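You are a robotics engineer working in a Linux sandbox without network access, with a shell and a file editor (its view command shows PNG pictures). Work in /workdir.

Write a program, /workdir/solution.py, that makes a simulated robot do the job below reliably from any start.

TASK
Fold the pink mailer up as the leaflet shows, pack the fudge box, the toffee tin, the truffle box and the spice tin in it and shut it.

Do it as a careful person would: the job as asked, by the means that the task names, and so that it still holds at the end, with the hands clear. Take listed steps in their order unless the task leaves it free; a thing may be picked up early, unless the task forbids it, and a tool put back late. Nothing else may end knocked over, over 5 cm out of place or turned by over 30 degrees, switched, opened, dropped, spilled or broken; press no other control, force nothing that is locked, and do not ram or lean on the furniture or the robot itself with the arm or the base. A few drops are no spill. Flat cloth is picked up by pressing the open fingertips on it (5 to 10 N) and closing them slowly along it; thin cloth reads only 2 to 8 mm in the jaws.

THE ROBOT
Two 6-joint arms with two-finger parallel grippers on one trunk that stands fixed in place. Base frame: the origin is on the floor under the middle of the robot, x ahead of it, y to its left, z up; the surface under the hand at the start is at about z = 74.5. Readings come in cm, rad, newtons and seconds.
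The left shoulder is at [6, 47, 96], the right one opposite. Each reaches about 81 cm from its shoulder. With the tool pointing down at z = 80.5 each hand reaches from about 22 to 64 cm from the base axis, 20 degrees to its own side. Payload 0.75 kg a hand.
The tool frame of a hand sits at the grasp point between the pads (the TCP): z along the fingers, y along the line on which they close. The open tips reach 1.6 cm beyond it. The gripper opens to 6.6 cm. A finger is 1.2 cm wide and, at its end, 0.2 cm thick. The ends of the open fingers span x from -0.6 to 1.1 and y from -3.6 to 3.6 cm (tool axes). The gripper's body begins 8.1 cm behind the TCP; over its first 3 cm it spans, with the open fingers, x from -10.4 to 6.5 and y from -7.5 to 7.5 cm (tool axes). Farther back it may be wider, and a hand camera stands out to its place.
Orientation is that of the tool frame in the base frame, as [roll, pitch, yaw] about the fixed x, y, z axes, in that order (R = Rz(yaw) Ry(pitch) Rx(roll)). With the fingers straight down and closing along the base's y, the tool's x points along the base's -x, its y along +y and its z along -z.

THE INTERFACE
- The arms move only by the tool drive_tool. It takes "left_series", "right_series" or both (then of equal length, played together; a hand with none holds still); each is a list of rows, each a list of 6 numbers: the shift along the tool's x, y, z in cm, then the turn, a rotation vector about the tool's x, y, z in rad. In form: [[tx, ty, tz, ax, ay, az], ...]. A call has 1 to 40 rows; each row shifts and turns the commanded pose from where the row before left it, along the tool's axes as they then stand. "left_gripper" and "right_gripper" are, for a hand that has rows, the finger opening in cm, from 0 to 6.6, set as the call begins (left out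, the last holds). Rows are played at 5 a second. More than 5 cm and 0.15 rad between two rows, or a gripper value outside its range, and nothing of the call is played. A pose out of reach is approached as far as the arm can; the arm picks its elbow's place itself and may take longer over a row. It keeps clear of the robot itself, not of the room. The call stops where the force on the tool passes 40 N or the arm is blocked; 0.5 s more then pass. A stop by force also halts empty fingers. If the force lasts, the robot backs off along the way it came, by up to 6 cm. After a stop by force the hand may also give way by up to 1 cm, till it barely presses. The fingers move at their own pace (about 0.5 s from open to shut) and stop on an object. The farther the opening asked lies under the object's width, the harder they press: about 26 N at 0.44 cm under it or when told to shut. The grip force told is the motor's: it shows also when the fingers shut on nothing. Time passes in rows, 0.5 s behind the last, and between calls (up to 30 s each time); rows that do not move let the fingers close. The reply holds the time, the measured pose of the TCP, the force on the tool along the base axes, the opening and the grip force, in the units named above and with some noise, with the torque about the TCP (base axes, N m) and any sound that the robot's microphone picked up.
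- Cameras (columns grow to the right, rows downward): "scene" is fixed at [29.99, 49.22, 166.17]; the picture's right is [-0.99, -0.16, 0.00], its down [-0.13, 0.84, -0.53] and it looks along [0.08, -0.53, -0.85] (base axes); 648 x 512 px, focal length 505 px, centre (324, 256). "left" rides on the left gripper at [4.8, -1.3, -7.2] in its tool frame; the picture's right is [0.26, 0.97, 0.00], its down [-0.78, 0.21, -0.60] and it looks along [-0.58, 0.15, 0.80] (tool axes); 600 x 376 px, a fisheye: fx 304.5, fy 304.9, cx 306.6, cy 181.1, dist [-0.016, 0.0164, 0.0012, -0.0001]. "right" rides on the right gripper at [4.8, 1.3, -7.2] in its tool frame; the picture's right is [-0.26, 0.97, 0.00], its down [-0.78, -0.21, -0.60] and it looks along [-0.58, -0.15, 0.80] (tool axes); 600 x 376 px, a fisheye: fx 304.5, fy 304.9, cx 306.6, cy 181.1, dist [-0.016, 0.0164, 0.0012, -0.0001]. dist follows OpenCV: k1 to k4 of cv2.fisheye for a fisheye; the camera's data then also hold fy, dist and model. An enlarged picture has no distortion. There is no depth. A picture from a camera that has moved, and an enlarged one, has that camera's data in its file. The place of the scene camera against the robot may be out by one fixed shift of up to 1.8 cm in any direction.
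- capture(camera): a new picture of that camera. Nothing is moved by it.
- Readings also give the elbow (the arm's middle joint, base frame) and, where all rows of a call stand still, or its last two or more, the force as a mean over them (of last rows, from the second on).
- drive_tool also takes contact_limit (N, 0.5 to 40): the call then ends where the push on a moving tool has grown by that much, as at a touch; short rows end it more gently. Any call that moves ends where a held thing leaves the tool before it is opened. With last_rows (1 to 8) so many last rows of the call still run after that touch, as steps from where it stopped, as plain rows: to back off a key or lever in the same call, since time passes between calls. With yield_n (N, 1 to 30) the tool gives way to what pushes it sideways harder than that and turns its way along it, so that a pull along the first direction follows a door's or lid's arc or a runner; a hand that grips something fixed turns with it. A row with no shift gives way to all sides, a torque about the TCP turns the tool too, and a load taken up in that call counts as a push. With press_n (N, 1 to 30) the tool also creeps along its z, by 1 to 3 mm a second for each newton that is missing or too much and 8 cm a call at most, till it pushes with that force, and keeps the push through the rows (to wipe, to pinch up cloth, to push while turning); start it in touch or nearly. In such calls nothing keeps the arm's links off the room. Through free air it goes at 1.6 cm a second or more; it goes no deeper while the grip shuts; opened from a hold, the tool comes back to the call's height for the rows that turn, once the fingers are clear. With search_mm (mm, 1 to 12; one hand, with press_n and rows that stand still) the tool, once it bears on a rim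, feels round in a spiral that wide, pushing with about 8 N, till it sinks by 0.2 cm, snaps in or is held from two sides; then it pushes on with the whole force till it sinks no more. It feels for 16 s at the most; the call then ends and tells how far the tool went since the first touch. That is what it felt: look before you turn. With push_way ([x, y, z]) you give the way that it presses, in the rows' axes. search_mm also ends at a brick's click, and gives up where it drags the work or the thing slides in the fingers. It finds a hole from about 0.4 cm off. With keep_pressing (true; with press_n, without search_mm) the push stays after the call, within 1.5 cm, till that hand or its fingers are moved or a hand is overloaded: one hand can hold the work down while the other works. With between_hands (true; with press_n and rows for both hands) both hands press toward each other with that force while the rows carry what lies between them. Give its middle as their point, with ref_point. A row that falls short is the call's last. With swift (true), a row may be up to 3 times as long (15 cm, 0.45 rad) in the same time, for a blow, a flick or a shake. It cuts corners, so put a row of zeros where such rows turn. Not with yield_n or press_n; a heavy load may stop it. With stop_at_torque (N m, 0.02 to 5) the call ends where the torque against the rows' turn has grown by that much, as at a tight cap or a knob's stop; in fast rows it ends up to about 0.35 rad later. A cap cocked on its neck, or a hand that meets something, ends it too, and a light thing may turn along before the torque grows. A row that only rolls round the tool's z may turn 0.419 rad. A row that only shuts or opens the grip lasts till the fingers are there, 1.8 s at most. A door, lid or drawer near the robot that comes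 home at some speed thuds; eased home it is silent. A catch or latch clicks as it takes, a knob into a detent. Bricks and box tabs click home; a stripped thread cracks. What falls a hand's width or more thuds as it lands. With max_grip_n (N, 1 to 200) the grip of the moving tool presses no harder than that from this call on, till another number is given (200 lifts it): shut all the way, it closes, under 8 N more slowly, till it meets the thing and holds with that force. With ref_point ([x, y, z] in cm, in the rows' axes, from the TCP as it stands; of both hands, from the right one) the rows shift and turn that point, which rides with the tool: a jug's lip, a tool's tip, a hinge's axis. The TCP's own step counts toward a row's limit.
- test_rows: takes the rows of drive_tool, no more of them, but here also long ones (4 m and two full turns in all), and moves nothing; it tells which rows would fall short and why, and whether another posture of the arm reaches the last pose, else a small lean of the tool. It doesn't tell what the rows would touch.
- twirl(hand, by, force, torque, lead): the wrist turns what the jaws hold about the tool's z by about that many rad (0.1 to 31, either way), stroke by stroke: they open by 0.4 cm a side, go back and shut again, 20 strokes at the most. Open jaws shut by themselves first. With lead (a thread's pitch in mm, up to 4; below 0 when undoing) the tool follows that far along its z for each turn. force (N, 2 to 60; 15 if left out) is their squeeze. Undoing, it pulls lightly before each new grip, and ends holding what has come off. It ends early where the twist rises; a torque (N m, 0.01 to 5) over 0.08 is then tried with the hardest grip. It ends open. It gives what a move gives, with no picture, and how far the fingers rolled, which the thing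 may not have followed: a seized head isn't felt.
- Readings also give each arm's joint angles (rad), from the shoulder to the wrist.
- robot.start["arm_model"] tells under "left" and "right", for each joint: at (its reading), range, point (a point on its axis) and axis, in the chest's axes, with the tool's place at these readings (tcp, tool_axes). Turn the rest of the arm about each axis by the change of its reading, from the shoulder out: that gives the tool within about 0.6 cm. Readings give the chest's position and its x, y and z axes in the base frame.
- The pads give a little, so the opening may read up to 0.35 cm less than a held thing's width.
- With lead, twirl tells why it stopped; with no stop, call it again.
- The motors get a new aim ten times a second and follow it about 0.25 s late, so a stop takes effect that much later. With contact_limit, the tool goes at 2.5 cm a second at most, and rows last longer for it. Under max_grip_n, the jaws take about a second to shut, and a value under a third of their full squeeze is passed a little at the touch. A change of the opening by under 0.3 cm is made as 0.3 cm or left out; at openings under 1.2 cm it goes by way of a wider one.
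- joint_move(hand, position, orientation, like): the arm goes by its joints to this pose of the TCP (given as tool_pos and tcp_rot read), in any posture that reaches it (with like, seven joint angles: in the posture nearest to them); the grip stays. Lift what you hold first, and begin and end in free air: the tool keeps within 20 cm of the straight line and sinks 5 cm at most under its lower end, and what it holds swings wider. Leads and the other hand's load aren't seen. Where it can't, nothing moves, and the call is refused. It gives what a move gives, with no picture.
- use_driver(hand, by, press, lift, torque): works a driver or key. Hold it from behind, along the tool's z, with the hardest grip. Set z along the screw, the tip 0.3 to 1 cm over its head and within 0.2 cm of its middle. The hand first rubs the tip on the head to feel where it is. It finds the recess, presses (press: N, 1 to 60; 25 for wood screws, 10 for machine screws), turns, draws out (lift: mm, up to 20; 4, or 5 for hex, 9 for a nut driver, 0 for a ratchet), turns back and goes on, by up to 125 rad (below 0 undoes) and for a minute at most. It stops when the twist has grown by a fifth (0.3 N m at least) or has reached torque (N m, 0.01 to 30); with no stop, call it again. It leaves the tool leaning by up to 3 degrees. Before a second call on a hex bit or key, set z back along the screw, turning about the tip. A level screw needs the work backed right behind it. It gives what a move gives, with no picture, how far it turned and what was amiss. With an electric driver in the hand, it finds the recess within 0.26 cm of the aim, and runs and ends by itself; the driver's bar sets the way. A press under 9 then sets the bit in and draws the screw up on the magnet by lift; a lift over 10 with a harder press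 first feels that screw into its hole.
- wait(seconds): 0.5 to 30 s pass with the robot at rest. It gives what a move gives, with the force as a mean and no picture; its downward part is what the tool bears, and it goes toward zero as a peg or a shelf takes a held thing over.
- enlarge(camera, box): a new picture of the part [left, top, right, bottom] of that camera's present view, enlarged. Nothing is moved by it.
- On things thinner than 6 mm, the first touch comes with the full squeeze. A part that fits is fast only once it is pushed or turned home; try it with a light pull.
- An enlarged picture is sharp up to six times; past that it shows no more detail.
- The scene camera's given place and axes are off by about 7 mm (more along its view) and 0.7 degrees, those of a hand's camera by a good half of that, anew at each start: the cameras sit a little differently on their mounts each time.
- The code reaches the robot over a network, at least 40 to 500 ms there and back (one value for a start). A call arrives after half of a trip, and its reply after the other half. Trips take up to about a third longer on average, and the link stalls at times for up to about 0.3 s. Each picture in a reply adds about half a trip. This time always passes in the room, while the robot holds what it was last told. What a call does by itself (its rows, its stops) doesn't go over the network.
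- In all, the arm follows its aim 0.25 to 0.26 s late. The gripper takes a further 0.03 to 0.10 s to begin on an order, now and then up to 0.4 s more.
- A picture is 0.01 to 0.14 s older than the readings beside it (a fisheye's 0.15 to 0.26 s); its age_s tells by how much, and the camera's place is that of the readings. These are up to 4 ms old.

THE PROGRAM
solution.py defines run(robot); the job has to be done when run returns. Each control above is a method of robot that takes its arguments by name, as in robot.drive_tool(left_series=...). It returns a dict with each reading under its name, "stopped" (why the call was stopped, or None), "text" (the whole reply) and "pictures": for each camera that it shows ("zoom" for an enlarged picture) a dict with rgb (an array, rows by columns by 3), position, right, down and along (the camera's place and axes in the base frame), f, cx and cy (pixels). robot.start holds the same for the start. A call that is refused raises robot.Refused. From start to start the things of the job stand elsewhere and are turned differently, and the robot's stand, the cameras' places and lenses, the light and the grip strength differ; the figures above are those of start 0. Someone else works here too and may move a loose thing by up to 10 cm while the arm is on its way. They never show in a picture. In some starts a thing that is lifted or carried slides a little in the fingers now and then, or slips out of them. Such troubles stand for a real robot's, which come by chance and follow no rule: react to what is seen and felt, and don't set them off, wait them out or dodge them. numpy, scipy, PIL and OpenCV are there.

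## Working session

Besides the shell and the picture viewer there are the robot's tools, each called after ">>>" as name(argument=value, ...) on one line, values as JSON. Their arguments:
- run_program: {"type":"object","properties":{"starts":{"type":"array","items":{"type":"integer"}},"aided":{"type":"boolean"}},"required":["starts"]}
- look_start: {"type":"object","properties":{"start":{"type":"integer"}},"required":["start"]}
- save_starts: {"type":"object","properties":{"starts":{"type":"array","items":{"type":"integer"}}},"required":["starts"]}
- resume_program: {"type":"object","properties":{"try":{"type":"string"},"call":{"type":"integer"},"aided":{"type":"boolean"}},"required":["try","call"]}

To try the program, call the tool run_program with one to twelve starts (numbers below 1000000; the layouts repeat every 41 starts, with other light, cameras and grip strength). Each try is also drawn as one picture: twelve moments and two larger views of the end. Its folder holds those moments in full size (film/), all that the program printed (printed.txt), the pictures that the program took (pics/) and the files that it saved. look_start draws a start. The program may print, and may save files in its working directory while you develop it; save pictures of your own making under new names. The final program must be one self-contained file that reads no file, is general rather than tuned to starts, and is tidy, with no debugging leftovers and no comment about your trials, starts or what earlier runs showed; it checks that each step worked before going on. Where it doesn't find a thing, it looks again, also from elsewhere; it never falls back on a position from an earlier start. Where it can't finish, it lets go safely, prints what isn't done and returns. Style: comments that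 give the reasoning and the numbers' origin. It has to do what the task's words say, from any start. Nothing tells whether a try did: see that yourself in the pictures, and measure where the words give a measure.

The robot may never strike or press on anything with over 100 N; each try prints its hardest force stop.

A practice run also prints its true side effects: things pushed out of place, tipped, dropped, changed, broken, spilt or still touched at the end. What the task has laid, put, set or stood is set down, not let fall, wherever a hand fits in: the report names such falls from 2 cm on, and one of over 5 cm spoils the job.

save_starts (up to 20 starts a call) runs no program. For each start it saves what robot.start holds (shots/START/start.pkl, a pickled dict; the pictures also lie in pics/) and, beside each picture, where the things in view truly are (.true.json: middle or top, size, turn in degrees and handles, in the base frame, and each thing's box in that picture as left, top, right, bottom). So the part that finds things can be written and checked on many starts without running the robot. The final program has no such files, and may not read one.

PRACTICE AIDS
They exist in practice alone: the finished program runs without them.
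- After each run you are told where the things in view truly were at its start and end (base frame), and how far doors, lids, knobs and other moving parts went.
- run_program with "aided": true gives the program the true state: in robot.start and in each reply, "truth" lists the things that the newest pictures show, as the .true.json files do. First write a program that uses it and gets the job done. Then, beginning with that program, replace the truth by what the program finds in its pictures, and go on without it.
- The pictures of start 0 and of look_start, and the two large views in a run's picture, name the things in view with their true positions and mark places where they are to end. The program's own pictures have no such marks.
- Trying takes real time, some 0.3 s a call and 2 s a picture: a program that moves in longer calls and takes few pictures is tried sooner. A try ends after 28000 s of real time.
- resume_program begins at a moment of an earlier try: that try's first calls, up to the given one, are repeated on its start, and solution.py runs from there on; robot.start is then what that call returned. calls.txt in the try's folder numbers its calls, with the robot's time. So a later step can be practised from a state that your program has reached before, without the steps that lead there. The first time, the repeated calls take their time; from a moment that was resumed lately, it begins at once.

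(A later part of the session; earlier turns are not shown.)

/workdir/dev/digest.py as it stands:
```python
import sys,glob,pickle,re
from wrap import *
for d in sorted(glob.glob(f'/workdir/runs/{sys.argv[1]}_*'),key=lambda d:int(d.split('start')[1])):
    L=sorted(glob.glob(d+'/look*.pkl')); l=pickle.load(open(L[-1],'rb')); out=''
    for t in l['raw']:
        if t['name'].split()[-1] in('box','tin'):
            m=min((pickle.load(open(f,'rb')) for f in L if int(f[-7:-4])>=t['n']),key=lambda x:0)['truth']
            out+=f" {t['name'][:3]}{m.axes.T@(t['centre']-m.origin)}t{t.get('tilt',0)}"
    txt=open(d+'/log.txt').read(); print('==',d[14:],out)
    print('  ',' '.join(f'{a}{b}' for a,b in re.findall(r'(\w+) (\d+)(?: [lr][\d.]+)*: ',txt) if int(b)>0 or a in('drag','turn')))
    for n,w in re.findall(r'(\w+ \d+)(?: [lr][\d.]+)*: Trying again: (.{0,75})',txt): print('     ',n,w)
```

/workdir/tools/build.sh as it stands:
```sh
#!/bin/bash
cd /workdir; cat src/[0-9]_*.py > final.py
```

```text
truly, at the end (base frame, cm): pink mailer right wall top middle [35.5, -8.4, 80.4], turned to 90.6 degrees (shut 90.0, open 0.0); pink mailer left front ear middle [30.2, 9.2, 77.4], turned to 89.5 degrees (shut 90.0, open 0.0); pink mailer right front ear middle [32.3, -8.7, 77.4], turned to 89.5 degrees (shut 90.0, open 0.0); pink mailer front wall middle [28.8, -0.1, 77.5], turned to 89.3 degrees (shut 90.0, open 0.0); pink mailer tuck flap middle [29.1, 0.0, 77.4], turned to 88.2 degrees (shut 90.0, open 0.0); pink mailer right lid wing middle [35.4, -7.6, 78.1], turned to 88.9 degrees (shut 90.0, open 0.0); pink mailer left wall top middle [33.4, 9.5, 80.4], turned to 92.0 degrees (shut 90.0, open 0.0); pink mailer right outer wall middle [35.5, -8.7, 77.6], turned to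 89.5 degrees (shut 90.0, open 0.0); pink mailer right inner wall middle [35.4, -8.0, 77.6], turned to 88.7 degrees (shut 90.0, open 0.0); pink mailer left lid wing middle [33.6, 8.8, 78.1], turned to 88.9 degrees (shut 90.0, open 0.0); pink mailer lid middle [34.5, 0.6, 80.2], turned to 91.3 degrees (shut 90.0, open 0.0); pink mailer left inner wall middle [33.5, 9.2, 77.6], turned to 87.3 degrees (shut 90.0, open 0.0); pink mailer left outer wall middle [33.4, 9.9, 77.6], turned to 89.5 degrees (shut 90.0, open 0.0); pink mailer back wall middle [40.0, 1.2, 77.6], turned to 91.1 degrees (shut 90.0, open 0.0); first sweets board middle [43.8, 34.1, 74.9], turned 69.0 degrees; second sweets board middle [39.7, -44.6, 74.9], turned -99.0 degrees
truly, parts that move: pink mailer left back ear turns from 90 (shut) to 0 (open) degrees: 0 at the start, 0 to 89.9 on the way, 89.5 at the end; pink mailer left lid wing turns from 90 (shut) to 0 (open) degrees: 0 at the start, -0.2 to 97.8 on the way, 88.9 at the end; pink mailer back wall turns from 90 (shut) to 0 (open) degrees: -0 at the start, -0 to 91.3 on the way, 91.1 at the end; pink mailer left outer wall turns from 90 (shut) to 0 (open) degrees: -0 at the start, -0 to 90.4 on the way, 89.5 at the end; pink mailer lid turns from 90 (shut) to 0 (open) degrees: -0 at the start, -5.7 to 91.3 on the way, 91.3 at the end; pink mailer left wall top turns from 90 (shut) to 0 (open) degrees: 0 at the start, -0.3 to 95 on the way, 92 at the end; pink mailer left inner wall turns from 90 (shut) to 0 (open) degrees: 0 at the start, -0.2 to 106.5 on the way, 87.3 at the end; pink mailer tuck flap turns from 90 (shut) to 0 (open) degrees: -0 at the start, -1.4 to 117.6 on the way, 88.2 at the end
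 396 t1076 [34.4,0.6,7] lid=91 | 0.63 ±flap11  VIS flap=96/88 RW=75/89
 END 396 1076.0
 cpu 107

start 5: the program ran to its end; ended at 975 s after 368 calls; force stops 0; side effects: none; picture: runs/155_start5/film.png
truly, at the start (base frame, cm): pink mailer middle [33.4, -2.4, 74.6], turned -93.0 degrees; fudge box middle [41.5, 40.4, 76.3], turned 143.0 degrees; pink mailer inside top [33.8, -2.4, 74.8], turned -93.0 degrees; toffee tin middle [35.6, 33.6, 76.3], turned 132.0 degrees; truffle box middle [34.4, -45.9, 76.3], turned 6.0 degrees; spice tin middle [34.0, -36.9, 76.3], turned -5.0 degrees; pink mailer left outer wall middle [34.2, 9.8, 74.6], turned to -0.0 degrees (shut 90.0, open 0.0); pink mailer left wall top middle [34.4, 13.1, 74.6], turned to 0.0 degrees (shut 90.0, open 0.0); pink mailer left inner wall middle [34.6, 16.2, 74.6], turned to 0.0 degrees (shut 90.0, open 0.0); pink mailer left front ear middle [25.7, 9.6, 74.6], turned to -0.0 degrees (shut 90.0, open 0.0); pink mailer left back ear middle [42.5, 8.6, 74.6], turned to 0.0 degrees (shut 90.0, open 0.0); pink mailer right inner wall middle [32.3, -21.0, 74.6], turned to 0.0 degrees (shut 90.0, open 0.0); pink mailer right wall top middle [32.5, -17.8, 74.6], turned to 0.0 degrees (shut 90.0, open 0.0); pink mailer front wall middle [24.9, -1.9, 74.6], turned to 0.0 degrees (shut 90.0, open 0.0); pink mailer back wall middle [42.0, -2.9, 74.6], turned to -0.0 degrees (shut 90.0, open 0.0); pink mailer right outer wall middle [32.7, -14.6, 74.6], turned to -0.0 degrees (shut 90.0, open 0.0)
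truly, at the end (base frame, cm): pink mailer right wall top middle [36.3, -9.0, 80.4], turned to 90.7 degrees (shut 90.0, open 0.0); pink mailer right lid wing middle [36.3, -8.2, 78.1], turned to 88.9 degrees (shut 90.0, open 0.0); pink mailer right outer wall middle [36.4, -9.3, 77.6], turned to 89.5 degrees (shut 90.0, open 0.0); pink mailer right inner wall middle [36.3, -8.6, 77.6], turned to 88.6 degrees (shut 90.0, open 0.0); pink mailer left wall top middle [34.2, 8.9, 80.4], turned to 92.1 degrees (shut 90.0, open 0.0); pink mailer lid middle [35.3, 0.0, 80.2], turned to 91.4 degrees (shut 90.0, open 0.0); pink mailer left lid wing middle [34.3, 8.1, 78.1], turned to 88.9 degrees (shut 90.0, open 0.0); pink mailer left inner wall middle [34.2, 8.5, 77.6], turned to 87.2 degrees (shut 90.0, open 0.0); pink mailer left outer wall middle [34.1, 9.2, 77.6], turned to 89.5 degrees (shut 90.0, open 0.0); pink mailer back wall middle [40.8, 0.6, 77.6], turned to 91.0 degrees (shut 90.0, open 0.0); pink mailer front wall middle [29.6, -0.7, 77.5], turned to 89.4 degrees (shut 90.0, open 0.0); pink mailer tuck flap middle [29.9, -0.7, 77.4], turned to 88.1 degrees (shut 90.0, open 0.0); first sweets board middle [38.6, 37.0, 74.9], turned 139.0 degrees; second sweets board middle [34.2, -41.4, 74.9], turned 2.0 degrees; mailer leaflet middle [77.0, 0.6, 87.8], turned -71.0 degrees
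truly, parts that move: pink mailer left outer wall turns from 90 (shut) to 0 (open) degrees: -0 at the start, -0 to 90.4 on the way, 89.5 at the end; pink mailer left wall top turns from 90 (shut) to 0 (open) degrees: 0 at the start, -0.9 to 94.4 on the way, 92.1 at the end; pink mailer left inner wall turns from 90 (shut) to 0 (open) degrees: 0 at the start, -0.5 to 110.2 on the way, 87.2 at the end; pink mailer left front ear turns from 90 (shut) to 0 (open) degrees: -0 at the start, -0 to 90.3 on the way, 89.5 at the end; pink mailer left back ear turns from 90 (shut) to 0 (open) degrees: 0 at the start, 0 to 89.9 on the way, 89.5 at the end; pink mailer right inner wall turns from 90 (shut) to 0 (open) degrees: 0 at the start, -0.7 to 110.1 on the way, 88.6 at the end; pink mailer right wall top turns from 90 (shut) to 0 (open) degrees: 0 at the start, -0.6 to 99.2 on the way, 90.7 at the end; pink mailer front wall turns from 90 (shut) to 0 (open) degrees: 0 at the start, 0 to 90.7 on the way, 89.4 at the end
press_lid 4:  368 t974 [35.3,0.0,367] lid=91 flap=88 | 0.57  VIS LW=76/89 RW=74/89
 END 368 973.9
 cpu 136

start 45: the program ran to its end; ended at 1011 s after 401 calls; force stops 0; side effects: none; picture: runs/155_start45/film.png
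truly, at the start (base frame, cm): pink mailer middle [30.1, -4.8, 74.6], turned -80.0 degrees; fudge box middle [41.5, 29.6, 76.3], turned -81.0 degrees; pink mailer inside top [30.5, -4.7, 74.8], turned -80.0 degrees; toffee tin middle [50.4, 30.4, 76.3], turned -92.0 degrees; truffle box middle [49.1, -49.2, 76.3], turned 33.0 degrees; spice tin middle [44.7, -41.3, 76.3], turned 22.0 degrees; pink mailer right inner wall middle [33.3, -23.2, 74.6], turned to 0.0 degrees (shut 90.0, open 0.0); pink mailer right wall top middle [32.7, -20.0, 74.6], turned to 0.0 degrees (shut 90.0, open 0.0); pink mailer right outer wall middle [32.2, -16.8, 74.6], turned to -0.0 degrees (shut 90.0, open 0.0); pink mailer right back ear middle [40.4, -14.6, 74.6], turned to 0.0 degrees (shut 90.0, open 0.0); pink mailer left outer wall middle [28.0, 7.3, 74.6], turned to -0.0 degrees (shut 90.0, open 0.0); pink mailer left wall top middle [27.5, 10.5, 74.6], turned to 0.0 degrees (shut 90.0, open 0.0); pink mailer right front ear middle [23.8, -17.5, 74.6], turned to -0.0 degrees (shut 90.0, open 0.0); pink mailer left front ear middle [19.9, 5.1, 74.6], turned to -0.0 degrees (shut 90.0, open 0.0); pink mailer left inner wall middle [26.9, 13.6, 74.6], turned to 0.0 degrees (shut 90.0, open 0.0); pink mailer left back ear middle [36.5, 8.0, 74.6], turned to 0.0 degrees (shut 90.0, open 0.0)
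truly, at the end (base frame, cm): pink mailer middle [36.9, 0.7, 74.6], turned -89.0 degrees; pink mailer right wall top middle [36.9, -8.3, 80.5], turned to 89.7 degrees (shut 90.0, open 0.0); pink mailer left wall top middle [36.8, 9.7, 80.5], turned to 89.5 degrees (shut 90.0, open 0.0); pink mailer front wall middle [31.2, 0.6, 77.5], turned to 89.3 degrees (shut 90.0, open 0.0); pink mailer tuck flap middle [31.5, 0.6, 77.4], turned to 88.2 degrees (shut 90.0, open 0.0); pink mailer right lid wing middle [37.0, -7.6, 78.1], turned to 88.9 degrees (shut 90.0, open 0.0); pink mailer left lid wing middle [36.8, 8.9, 78.1], turned to 88.9 degrees (shut 90.0, open 0.0); pink mailer right inner wall middle [36.9, -8.0, 77.6], turned to 89.6 degrees (shut 90.0, open 0.0); pink mailer right outer wall middle [36.9, -8.7, 77.6], turned to 89.5 degrees (shut 90.0, open 0.0); pink mailer left inner wall middle [36.8, 9.3, 77.6], turned to 89.8 degrees (shut 90.0, open 0.0); pink mailer left outer wall middle [36.8, 10.0, 77.6], turned to 89.5 degrees (shut 90.0, open 0.0); pink mailer lid middle [36.9, 0.7, 80.2], turned to 91.3 degrees (shut 90.0, open 0.0); pink mailer back wall middle [42.4, 0.7, 77.6], turned to 91.1 degrees (shut 90.0, open 0.0); mailer leaflet middle [73.2, 3.2, 87.8], turned -80.0 degrees; first sweets board middle [45.9, 30.0, 74.9], turned -85.0 degrees; second sweets board middle [46.9, -45.3, 74.9], turned 29.0 degrees
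truly, parts that move: pink mailer right inner wall turns from 90 (shut) to 0 (open) degrees: 0 at the start, -0.4 to 109.6 on the way, 89.6 at the end; pink mailer right wall top turns from 90 (shut) to 0 (open) degrees: 0 at the start, -0.7 to 99.3 on the way, 89.7 at the end; pink mailer right outer wall turns from 90 (shut) to 0 (open) degrees: -0 at the start, -0 to 90.4 on the way, 89.5 at the end; pink mailer right back ear turns from 90 (shut) to 0 (open) degrees: 0 at the start, 0 to 90 on the way, 89.5 at the end; pink mailer left outer wall turns from 90 (shut) to 0 (open) degrees: -0 at the start, -2.9 to 90.4 on the way, 89.5 at the end; pink mailer left wall top turns from 90 (shut) to 0 (open) degrees: 0 at the start, -0.7 to 95.7 on the way, 89.5 at the end; pink mailer right front ear turns from 90 (shut) to 0 (open) degrees: -0 at the start, -0 to 90 on the way, 89.5 at the end; pink mailer left front ear turns from 90 (shut) to 0 (open) degrees: -0 at the start, -0 to 90 on the way, 89.5 at the end
 401 t1011 [36.9,0.7,361] lid=91 flap=88 LB=96~ | 0.66  VIS LF=95/90
 END 401 1010.8
 cpu 111

start 100: the program ran to its end; ended at 980 s after 408 calls; force stops 3, the hardest at 42 N; side effects: none; picture: runs/155_start100/film.png
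truly, at the start (base frame, cm): pink mailer middle [29.4, -7.3, 74.6], turned -76.0 degrees; fudge box middle [36.3, 30.0, 76.3], turned 14.0 degrees; pink mailer inside top [29.8, -7.2, 74.8], turned -76.0 degrees; toffee tin middle [34.7, 38.8, 76.3], turned 3.0 degrees; truffle box middle [49.6, -41.0, 76.3], turned 67.0 degrees; spice tin middle [41.6, -37.0, 76.3], turned 56.0 degrees; pink mailer left back ear middle [34.9, 5.8, 74.6], turned to 0.0 degrees (shut 90.0, open 0.0); pink mailer left wall top middle [25.8, 7.7, 74.6], turned to 0.0 degrees (shut 90.0, open 0.0); pink mailer left lid wing middle [43.5, 6.7, 74.6], turned to 0.0 degrees (shut 90.0, open 0.0); pink mailer left outer wall middle [26.5, 4.6, 74.6], turned to -0.0 degrees (shut 90.0, open 0.0); pink mailer left inner wall middle [25.0, 10.8, 74.6], turned to 0.0 degrees (shut 90.0, open 0.0); pink mailer back wall middle [37.7, -5.3, 74.6], turned to -0.0 degrees (shut 90.0, open 0.0); pink mailer right wall top middle [33.0, -22.4, 74.6], turned to 0.0 degrees (shut 90.0, open 0.0); pink mailer right inner wall middle [33.8, -25.5, 74.6], turned to 0.0 degrees (shut 90.0, open 0.0); pink mailer right outer wall middle [32.3, -19.2, 74.6], turned to -0.0 degrees (shut 90.0, open 0.0); pink mailer lid middle [45.9, -3.3, 74.6], turned to -0.0 degrees (shut 90.0, open 0.0)
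truly, at the end (base frame, cm): pink mailer middle [36.2, -2.1, 74.6], turned -84.0 degrees; pink mailer tuck flap middle [31.0, -2.6, 80.4], turned to 99.8 degrees (shut 90.0, open 0.0); pink mailer left front ear middle [32.1, 6.5, 77.4], turned to 89.5 degrees (shut 90.0, open 0.0); pink mailer front wall middle [30.6, -2.7, 77.5], turned to 89.8 degrees (shut 90.0, open 0.0); pink mailer lid middle [36.4, -2.0, 81.7], turned to 76.6 degrees (shut 90.0, open 0.0); pink mailer right wall top middle [37.1, -11.0, 80.5], turned to 90.3 degrees (shut 90.0, open 0.0); pink mailer left wall top middle [35.2, 6.9, 80.5], turned to 89.5 degrees (shut 90.0, open 0.0); pink mailer left lid wing middle [35.0, 6.1, 79.6], turned to 88.5 degrees (shut 90.0, open 0.0); pink mailer right lid wing middle [36.8, -10.3, 79.6], turned to 88.5 degrees (shut 90.0, open 0.0); pink mailer left inner wall middle [35.3, 6.5, 77.6], turned to 89.8 degrees (shut 90.0, open 0.0); pink mailer left outer wall middle [35.2, 7.2, 77.6], turned to 89.5 degrees (shut 90.0, open 0.0); pink mailer right inner wall middle [37.1, -10.7, 77.6], turned to 89.0 degrees (shut 90.0, open 0.0); pink mailer right outer wall middle [37.2, -11.4, 77.6], turned to 89.5 degrees (shut 90.0, open 0.0); pink mailer back wall middle [41.8, -1.5, 77.6], turned to 90.4 degrees (shut 90.0, open 0.0); first sweets board middle [35.5, 34.4, 74.9], turned 10.0 degrees; second sweets board middle [45.6, -39.0, 74.9], turned 63.0 degrees
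truly, parts that move: pink mailer left back ear turns from 90 (shut) to 0 (open) degrees: 0 at the start, -0.7 to 90.4 on the way, 89.5 at the end; pink mailer left wall top turns from 90 (shut) to 0 (open) degrees: 0 at the start, -0.7 to 94.1 on the way, 89.5 at the end; pink mailer left lid wing turns from 90 (shut) to 0 (open) degrees: 0 at the start, 0 to 103.7 on the way, 88.5 at the end; pink mailer left outer wall turns from 90 (shut) to 0 (open) degrees: -0 at the start, -5.8 to 90.4 on the way, 89.5 at the end; pink mailer left inner wall turns from 90 (shut) to 0 (open) degrees: 0 at the start, -0.7 to 103.8 on the way, 89.8 at the end; pink mailer back wall turns from 90 (shut) to 0 (open) degrees: -0 at the start, -0 to 91.3 on the way, 90.4 at the end; pink mailer right wall top turns from 90 (shut) to 0 (open) degrees: 0 at the start, -0.6 to 99.2 on the way, 90.3 at the end; pink mailer right inner wall turns from 90 (shut) to 0 (open) degrees: 0 at the start, -0.4 to 101.6 on the way, 89 at the end
 408 t980 [36.2,-2.1,366]  | 0.50 [-1.1 -0.5 -0.5] VIS lid=94/77 flap=83/100 LW=81/88 RO=101/90 RW=78/88
 END 408 979.9
 cpu 114

start 43: the program ran to its end; ended at 1038 s after 397 calls; force stops 0; side effects: none; picture: runs/155_start43/film.png
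truly, at the start (base frame, cm): pink mailer middle [28.4, -8.3, 74.6], turned -88.0 degrees; fudge box middle [54.8, 22.1, 76.3], turned 98.0 degrees; pink mailer inside top [28.8, -8.3, 74.8], turned -88.0 degrees; toffee tin middle [45.8, 21.5, 76.3], turned 87.0 degrees; truffle box middle [47.7, -41.3, 76.3], turned 151.0 degrees; spice tin middle [42.9, -48.9, 76.3], turned 140.0 degrees; pink mailer right inner wall middle [29.0, -26.9, 74.6], turned to 0.0 degrees (shut 90.0, open 0.0); pink mailer right wall top middle [28.9, -23.7, 74.6], turned to 0.0 degrees (shut 90.0, open 0.0); pink mailer right back ear middle [37.2, -19.5, 74.6], turned to 0.0 degrees (shut 90.0, open 0.0); pink mailer right outer wall middle [28.8, -20.5, 74.6], turned to -0.0 degrees (shut 90.0, open 0.0); pink mailer right lid wing middle [45.7, -18.1, 74.6], turned to 0.0 degrees (shut 90.0, open 0.0); pink mailer right front ear middle [20.3, -20.0, 74.6], turned to -0.0 degrees (shut 90.0, open 0.0); pink mailer left back ear middle [36.5, 3.5, 74.6], turned to 0.0 degrees (shut 90.0, open 0.0); pink mailer left wall top middle [28.0, 7.2, 74.6], turned to 0.0 degrees (shut 90.0, open 0.0); pink mailer left outer wall middle [28.1, 4.0, 74.6], turned to -0.0 degrees (shut 90.0, open 0.0); pink mailer left inner wall middle [27.9, 10.4, 74.6], turned to 0.0 degrees (shut 90.0, open 0.0)
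truly, at the end (base frame, cm): pink mailer middle [36.0, 0.2, 74.6], turned -87.0 degrees; pink mailer right wall top middle [36.4, -8.8, 80.4], turned to 94.3 degrees (shut 90.0, open 0.0); pink mailer left wall top middle [35.5, 9.2, 80.5], turned to 89.7 degrees (shut 90.0, open 0.0); pink mailer lid middle [36.0, 0.2, 80.2], turned to 91.2 degrees (shut 90.0, open 0.0); pink mailer front wall middle [30.3, -0.1, 77.5], turned to 89.2 degrees (shut 90.0, open 0.0); pink mailer tuck flap middle [30.6, -0.1, 77.4], turned to 88.3 degrees (shut 90.0, open 0.0); pink mailer right lid wing middle [36.4, -8.0, 78.1], turned to 88.9 degrees (shut 90.0, open 0.0); pink mailer right inner wall middle [36.4, -8.4, 77.5], turned to 85.0 degrees (shut 90.0, open 0.0); pink mailer right outer wall middle [36.5, -9.1, 77.6], turned to 89.5 degrees (shut 90.0, open 0.0); pink mailer left lid wing middle [35.6, 8.4, 78.1], turned to 88.9 degrees (shut 90.0, open 0.0); pink mailer back wall middle [41.6, 0.5, 77.6], turned to 91.2 degrees (shut 90.0, open 0.0); pink mailer left inner wall middle [35.5, 8.8, 77.6], turned to 89.6 degrees (shut 90.0, open 0.0); pink mailer left outer wall middle [35.5, 9.6, 77.6], turned to 89.5 degrees (shut 90.0, open 0.0); first sweets board middle [50.3, 21.8, 74.9], turned 94.0 degrees; mailer leaflet middle [71.4, -8.5, 87.8], turned -94.0 degrees
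truly, parts that move: pink mailer right inner wall turns from 90 (shut) to 0 (open) degrees: 0 at the start, 0 to 101.6 on the way, 85 at the end; pink mailer right wall top turns from 90 (shut) to 0 (open) degrees: 0 at the start, -0.2 to 99.2 on the way, 94.3 at the end; pink mailer right back ear turns from 90 (shut) to 0 (open) degrees: 0 at the start, 0 to 90 on the way, 89.5 at the end; pink mailer right outer wall turns from 90 (shut) to 0 (open) degrees: -0 at the start, -4.8 to 90.4 on the way, 89.5 at the end; pink mailer right lid wing turns from 90 (shut) to 0 (open) degrees: 0 at the start, -0.3 to 106.1 on the way, 88.9 at the end; pink mailer right front ear turns from 90 (shut) to 0 (open) degrees: -0 at the start, -0 to 90 on the way, 89.5 at the end; pink mailer left back ear turns from 90 (shut) to 0 (open) degrees: 0 at the start, 0 to 89.8 on the way, 89.5 at the end; pink mailer left wall top turns from 90 (shut) to 0 (open) degrees: 0 at the start, -0.5 to 94.1 on the way, 89.7 at the end
press_lid 4:  397 t1037 [36.0,0.2,363] front=89 flap=88 | 0.65  VIS RW=77/89
 END 397 1037.3
 cpu 105
```

```bash
cd /workdir; ls; tools/py dev/digest.py 155 | tail -60; cat tools/stub.sh
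```

```text
__pycache__
dev
final.py
pics
runs
shots
solution.py
src
start0
tools
== 155_start5  fud[0.2 5.7 1.3]t0 tof[2.9 0.1 1.3]t0 tru[ 0.5 -5.7  1.3]t0 spi[-1.8 -0.4  1.3]t0
   tilt1 drag0 tilt1 turn0 turn0 turn0 fold_flap1 lead_wings_in2 tuck_flap3 press_lid4
== 155_start14  fud[-1.1  5.7  1.3]t0 tof[ 3.1 -0.1  1.3]t0 tru[ 0.6 -5.8  1.3]t0 spi[-1.9 -0.6  1.3]t0
   tilt1 drag2 tilt3 drag0 tilt1 turn0 turn0 turn0 pack_item1 pack_item1 fold_flap1 lead_wings_in2 drag3 tuck_flap4 press_lid5
      pack_item 0 the fudge box is not where it was
      pack_item 0 the toffee tin is not in the hand
== 155_start43  fud[-0.3  5.7  1.3]t0 tof[3.1 0.1 1.3]t0 tru[ 0.4 -5.6  1.3]t0 spi[-1.6 -0.5  1.3]t0
   tilt1 drag0 pry1 tilt2 turn0 turn0 turn0 fold_flap1 lead_wings_in2 tuck_flap3 press_lid4
== 155_start45  fud[-0.1  5.7  1.3]t0 tof[ 3.1 -0.3  1.3]t0 tru[ 0.7 -5.6  1.3]t0 spi[-1.7 -0.3  1.3]t0
   pry1 tilt2 drag0 tilt1 turn0 turn0 turn0 fold_flap1 lead_wings_in2 drag3 tuck_flap4 press_lid5
== 155_start52  fud[-0.4  5.5  1.3]t0 tof[ 3.  -0.3  1.3]t0 tru[ 0.5 -5.7  1.3]t0 spi[-1.9 -0.4  1.3]t0
   pry1 tilt2 drag0 pry1 tilt2 turn0 turn0 turn0 pack_item1 fold_flap1 lead_wings_in2 tuck_flap3 press_lid4
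      pack_item 0 the fudge box is not where it was
== 155_start60  fud[-0.6  5.1  1.3]t0 tof[ 2.7 -0.6  1.3]t0 tru[ 1.2 -5.6  1.3]t0 spi[-2.2 -0.3  1.3]t0
   tilt1 drag2 tilt3 drag0 tilt1 turn0 turn0 turn0 fold_flap1 lead_wings_in2 tuck_flap3 press_lid4
== 155_start67  fud[-0.3  5.5  1.3]t0 tof[ 3.  -0.2  1.3]t0 tru[-0.5 -5.5  1.3]t0 spi[-1.8 -0.2  1.3]t0
   tilt1 drag2 tilt3 drag0 tilt1 turn0 turn0 turn0 pack_item1 pack_item1 fold_flap1 lead_wings_in2 tuck_flap3 press_lid4
      pack_item 0 the fudge box is not where it was
      pack_item 0 the toffee tin is not where it was
== 155_start70  fud[0.2 5.5 1.3]t0 tof[ 3.1 -0.2  1.3]t0 tru[ 1.  -5.7  1.3]t0 spi[-1.4 -0.1  1.3]t0
   tilt1 drag2 tilt3 drag0 tilt1 turn0 turn0 turn0 pack_item1 fold_flap1 lead_wings_in2 tuck_flap3 press_lid4
      pack_item 0 the toffee tin is not in the hand
== 155_start86  fud[-0.1  5.8  1.3]t0 tof[2.9 0.2 1.3]t0 tru[ 0.4 -5.5  1.3]t0 spi[-1.8 -0.2  1.3]t0
   tilt1 drag0 tilt1 turn0 turn0 turn0 pack_item1 fold_flap1 lead_wings_in2 tuck_flap3 press_lid4
      pack_item 0 the toffee tin is not where it was
== 155_start100  fud[0.4 6.4 1.3]t0 tof[3.2 0.8 1.3]t0 tru[ 1.  -5.3  1.3]t0 spi[-2.   0.1  1.3]t0
   tilt1 drag0 drag1 tilt1 turn0 turn0 turn0 fold_flap1 lead_wings_in2 drag3 lead_wings_in4 tuck_flap5 press_lid6 press_lid7 press_lid8
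      press_lid 6 stopped in row 15 (right hand): the force on the tool passed its limit at 4
      press_lid 7 stopped in row 14 (right hand): the force on the tool passed its limit at 4
      press_lid 8 stopped in row 15 (right hand): the force on the tool passed its limit at 4
#!/bin/bash
# usage: stub.sh "config kwargs"
cd /workdir; tools/build.sh
cat > solution.py <<EOF
import sys; sys.path.insert(0,'/workdir/dev')
for m in ('final','wrap'): sys.modules.pop(m,None)
from wrap import *
def run(robot): main(robot,$1)
EOF
```

```bash
cd /workdir; tail -80 runs/155_start100/log.txt | cut -c1-220
```

```text
calibrated 19 29.1 [28.5 -7.4 13.7] [29.4,-7.3,14] 
   [ 0.9 -0.1 -0.1 -3.5  2.5 -2.9] [ 0.2  0.1 -0.3] lag [[-3, -15, -6, -14, -1, -2], [5, 16, 6, 5, 5, 1]]
   [-0.5 -0.1  0.1  1.8  2.4  0.3] [-0.1 -0.1  0.3] lag [[0, -10, -6, 1, -3, -5], [3, 18, 6, 5, 4, 3]]
scan 4 [-0.7 -0.2] [-0.6 -0.1] [-0.8  0. ] [-0.9  0. ]
pry 0 l4.5 l0.2 r2.6 r0.3:  45 t77 [29.4,-7.2,14] RB=19 | 0.55 [-1.  -0.2  0.3] VIS RB=14/19
tilt 1 l4.5 l0.2 r2.6:  58 t108 [29.3,-7.0,14] back=53 RB=3 | 0.69 [-0.7 -0.3  0.5] 
drag 0:  65 t128 [35.9,-2.9,2] back=48~ | 0.69 [-0.8  0.   0.7] 
drag 1:  72 t143 [37.1,-2.3,1]  | 0.63 [-1.1 -0.2  0.4] 
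pry 0 l1.3 l0.2 r1.1 r0.2:  92 t181 [37.0,-2.3,1] RF=24 | 0.52 [-0.9 -0.2 -0.4] VIS RF=19/24
tilt 1 l1.3 l0.2 r1.1:  105 t215 [37.0,-1.9,0] front=59 RF=3 | 0.55 [-0.9 -0.2  0.3] 
fold_ear 0 l0.5:  113 t238 [37.0,-2.0,0] LB=80 | 0.56 [-1.1 -0.2  0.4] 
fold_ear 0 l0.6:  121 t262 [37.1,-2.0,0] front=50 LF=80 | 0.62 [-1.1 -0.2 -0.3] 
fold_ear 0 r0.5:  129 t287 [37.1,-2.0,0] RB=79 | 0.61 [-1.2 -0.2  1.1] 
fold_ear 0 r0.5:  137 t311 [37.1,-2.0,0] RF=82 | 0.71 [-0.8 -0.1  0.5] 
lift_side 0 l2.0:  154 t349 [36.5,-2.0,0] front=59 LO=44 | 0.63 [-0.9 -0.1 -0. ] 
lift_side 0 r1.8:  171 t391 [36.7,-1.9,-1] RO=45 | 0.69 [-0.8 -0.1 -0.1] 
turn 0:  180 t419 [36.0,-0.7,179]  | 0.63 [-1.   0.  -0.1] 
 186 t433 [25.7,0.1,180] back=74 | 0.70 [-0.9  0.1  0.3] 
   NOTE 195 stopped in row 3 (right hand): the held thing left the tool; the comma
   NOTE 199 heard: click, click
 203 t463 [24.0,0.0,180 TILT1] LO=90 LT=80 LI=99 LB=90 LF=90 | 0.68 [-0.8 -0.3  0.1] VIS LI=78/99 LB=82/90
 205 t465 [24.0,0.0,180 TILT1] LO=90 LT=80 LI=99 LB=90 LF=90 | 0.73 [-0.8 -0.3  0.1] VIS LB=82/90
turn 0 r0.5 r0.1:  215 t485 [33.8,0.0,179] front=87 back=87 | 0.67 [-1.  -0.1 -0.1] VIS LI=71/90
 218 t491 [33.8,0.0,179] front=87 back=87 | 0.70 [-1.  -0.1 -0.1] VIS LI=64/90
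 224 t510 [33.8,-0.2,178]  | 0.65 [-0.9 -0.1  0.3] 
   NOTE 229 stopped in row 3 (left hand): the held thing left the tool; the comman
   NOTE 232 heard: click, click
 237 t538 [33.9,-0.5,178] RO=90 RT=81 RI=98 RF=90 | 0.69 [-0.9 -0.3 -0. ] VIS RT=1/81 RI=-2/98
 239 t546 [33.9,-0.5,178] RO=90 RT=81 RI=98 RF=90 | 0.62 [-0.9 -0.2 -0.2] VIS RT=68/81 RI=109/98 RF=82/90
lock_second_side 0 l1.0 l0.2:  247 t562 [33.9,-0.5,178]  | 0.62 [-0.9  0.1  0.1] VIS RT=75/90 RI=100/89
 250 t573 [33.9,-0.5,178]  | 0.66 [-0.9 -0.   0.1] 
turn 0:  259 t600 [37.8,1.1,360]  | 0.64 [-0.9  0.   0.4] 
 found fudge box 2 [-0.   0.1  0. ] [-0.8 -0.1] hover [-0.1 -0.3] 3.92 pack_item 0:  276 t640 [37.7,1.3,360]  | 0.65 [-1.  -0.  -0.1] 
 found toffee tin 2 [0.1 0.  0. ] [-0.6 -0.1] hover [0. 0.] 4.51 pack_item 0:  294 t686 [37.8,1.3,360]  | 0.62 [-0.7 -0.1 -0. ] 
 found truffle box 2 [-0.1  0.   0. ] [-1.  0.] hover [0.4 0.1] 3.52 pack_item 0:  311 t721 [37.8,1.3,360]  | 0.65 [-0.9 -0.2  0.2] 
 found spice tin 2 [-0.  -0.1  0. ] [-1.  -0.1] hover [0.2 0.3] 4.49 pack_item 0:  329 t764 [37.8,1.3,360]  | 0.65 [-0.9 -0.2  0.2] 
fold_wings 0:  338 t792 [38.0,1.5,360] LW=59 RW=59 | 0.67 [-0.9 -0.2 -0.4] 
fold_flap 1 r2.3:  351 t824 [38.4,1.2,358] flap=61 LW=45 | 0.64 [-1.  -0.1  0.4] 
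lead_wings_in 2 l0.1 r0.1:  357 t845 [27.3,0.9,373] lid=23 LW=68 RW=67 | 0.52 [-1.  -0.1  0. ] VIS LW=83/68
drag 3:  364 t863 [38.1,0.1,361] lid=18 LW=61 | 0.58 [-0.9 -0.1 -0.4] VIS RF=97/90 RW=128/63
lead_wings_in 4 l0.1 r0.1:  370 t885 [37.0,-0.4,360] lid=44 LW=88 RW=88 | 0.54 [-0.9 -0.3  0.3] VIS LW=96/88
tuck_flap 5 r0.5:  379 t911 [37.3,-0.4,365] lid=76 flap=100 LW=88 | 0.51 [-1.1  0.1  0.3] VIS flap=111/100 LW=96/88
   NOTE 382
press_lid 6: Trying again: stopped in row 15 (right hand): the force on the tool passed its limit at 42 N (the readings are from after the stop); the commanded pose is now the measured one
 389 t936 [36.9,-0.8,365] flap=100 LW=88 | 0.61 [-0.8 -0.1  0.6] VIS flap=107/100
   NOTE 391
press_lid 7: Trying again: stopped in row 14 (right hand): the force on the tool passed its limit at 41 N (the readings are from after the stop); the commanded pose is now the measured one
 399 t959 [36.6,-1.4,366] flap=100 | 0.54 [-1.  -0.1 -0. ] 
   NOTE 401
press_lid 8: Trying again: stopped in row 15 (right hand): the force on the tool passed its limit at 41 N (the readings are from after the stop); the commanded pose is now the measured one
 408 t980 [36.2,-2.1,366]  | 0.50 [-1.1 -0.5 -0.5] VIS lid=94/77 flap=83/100 LW=81/88 RO=101/90 RW=78/88
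END 408 979.9
cpu 114
```

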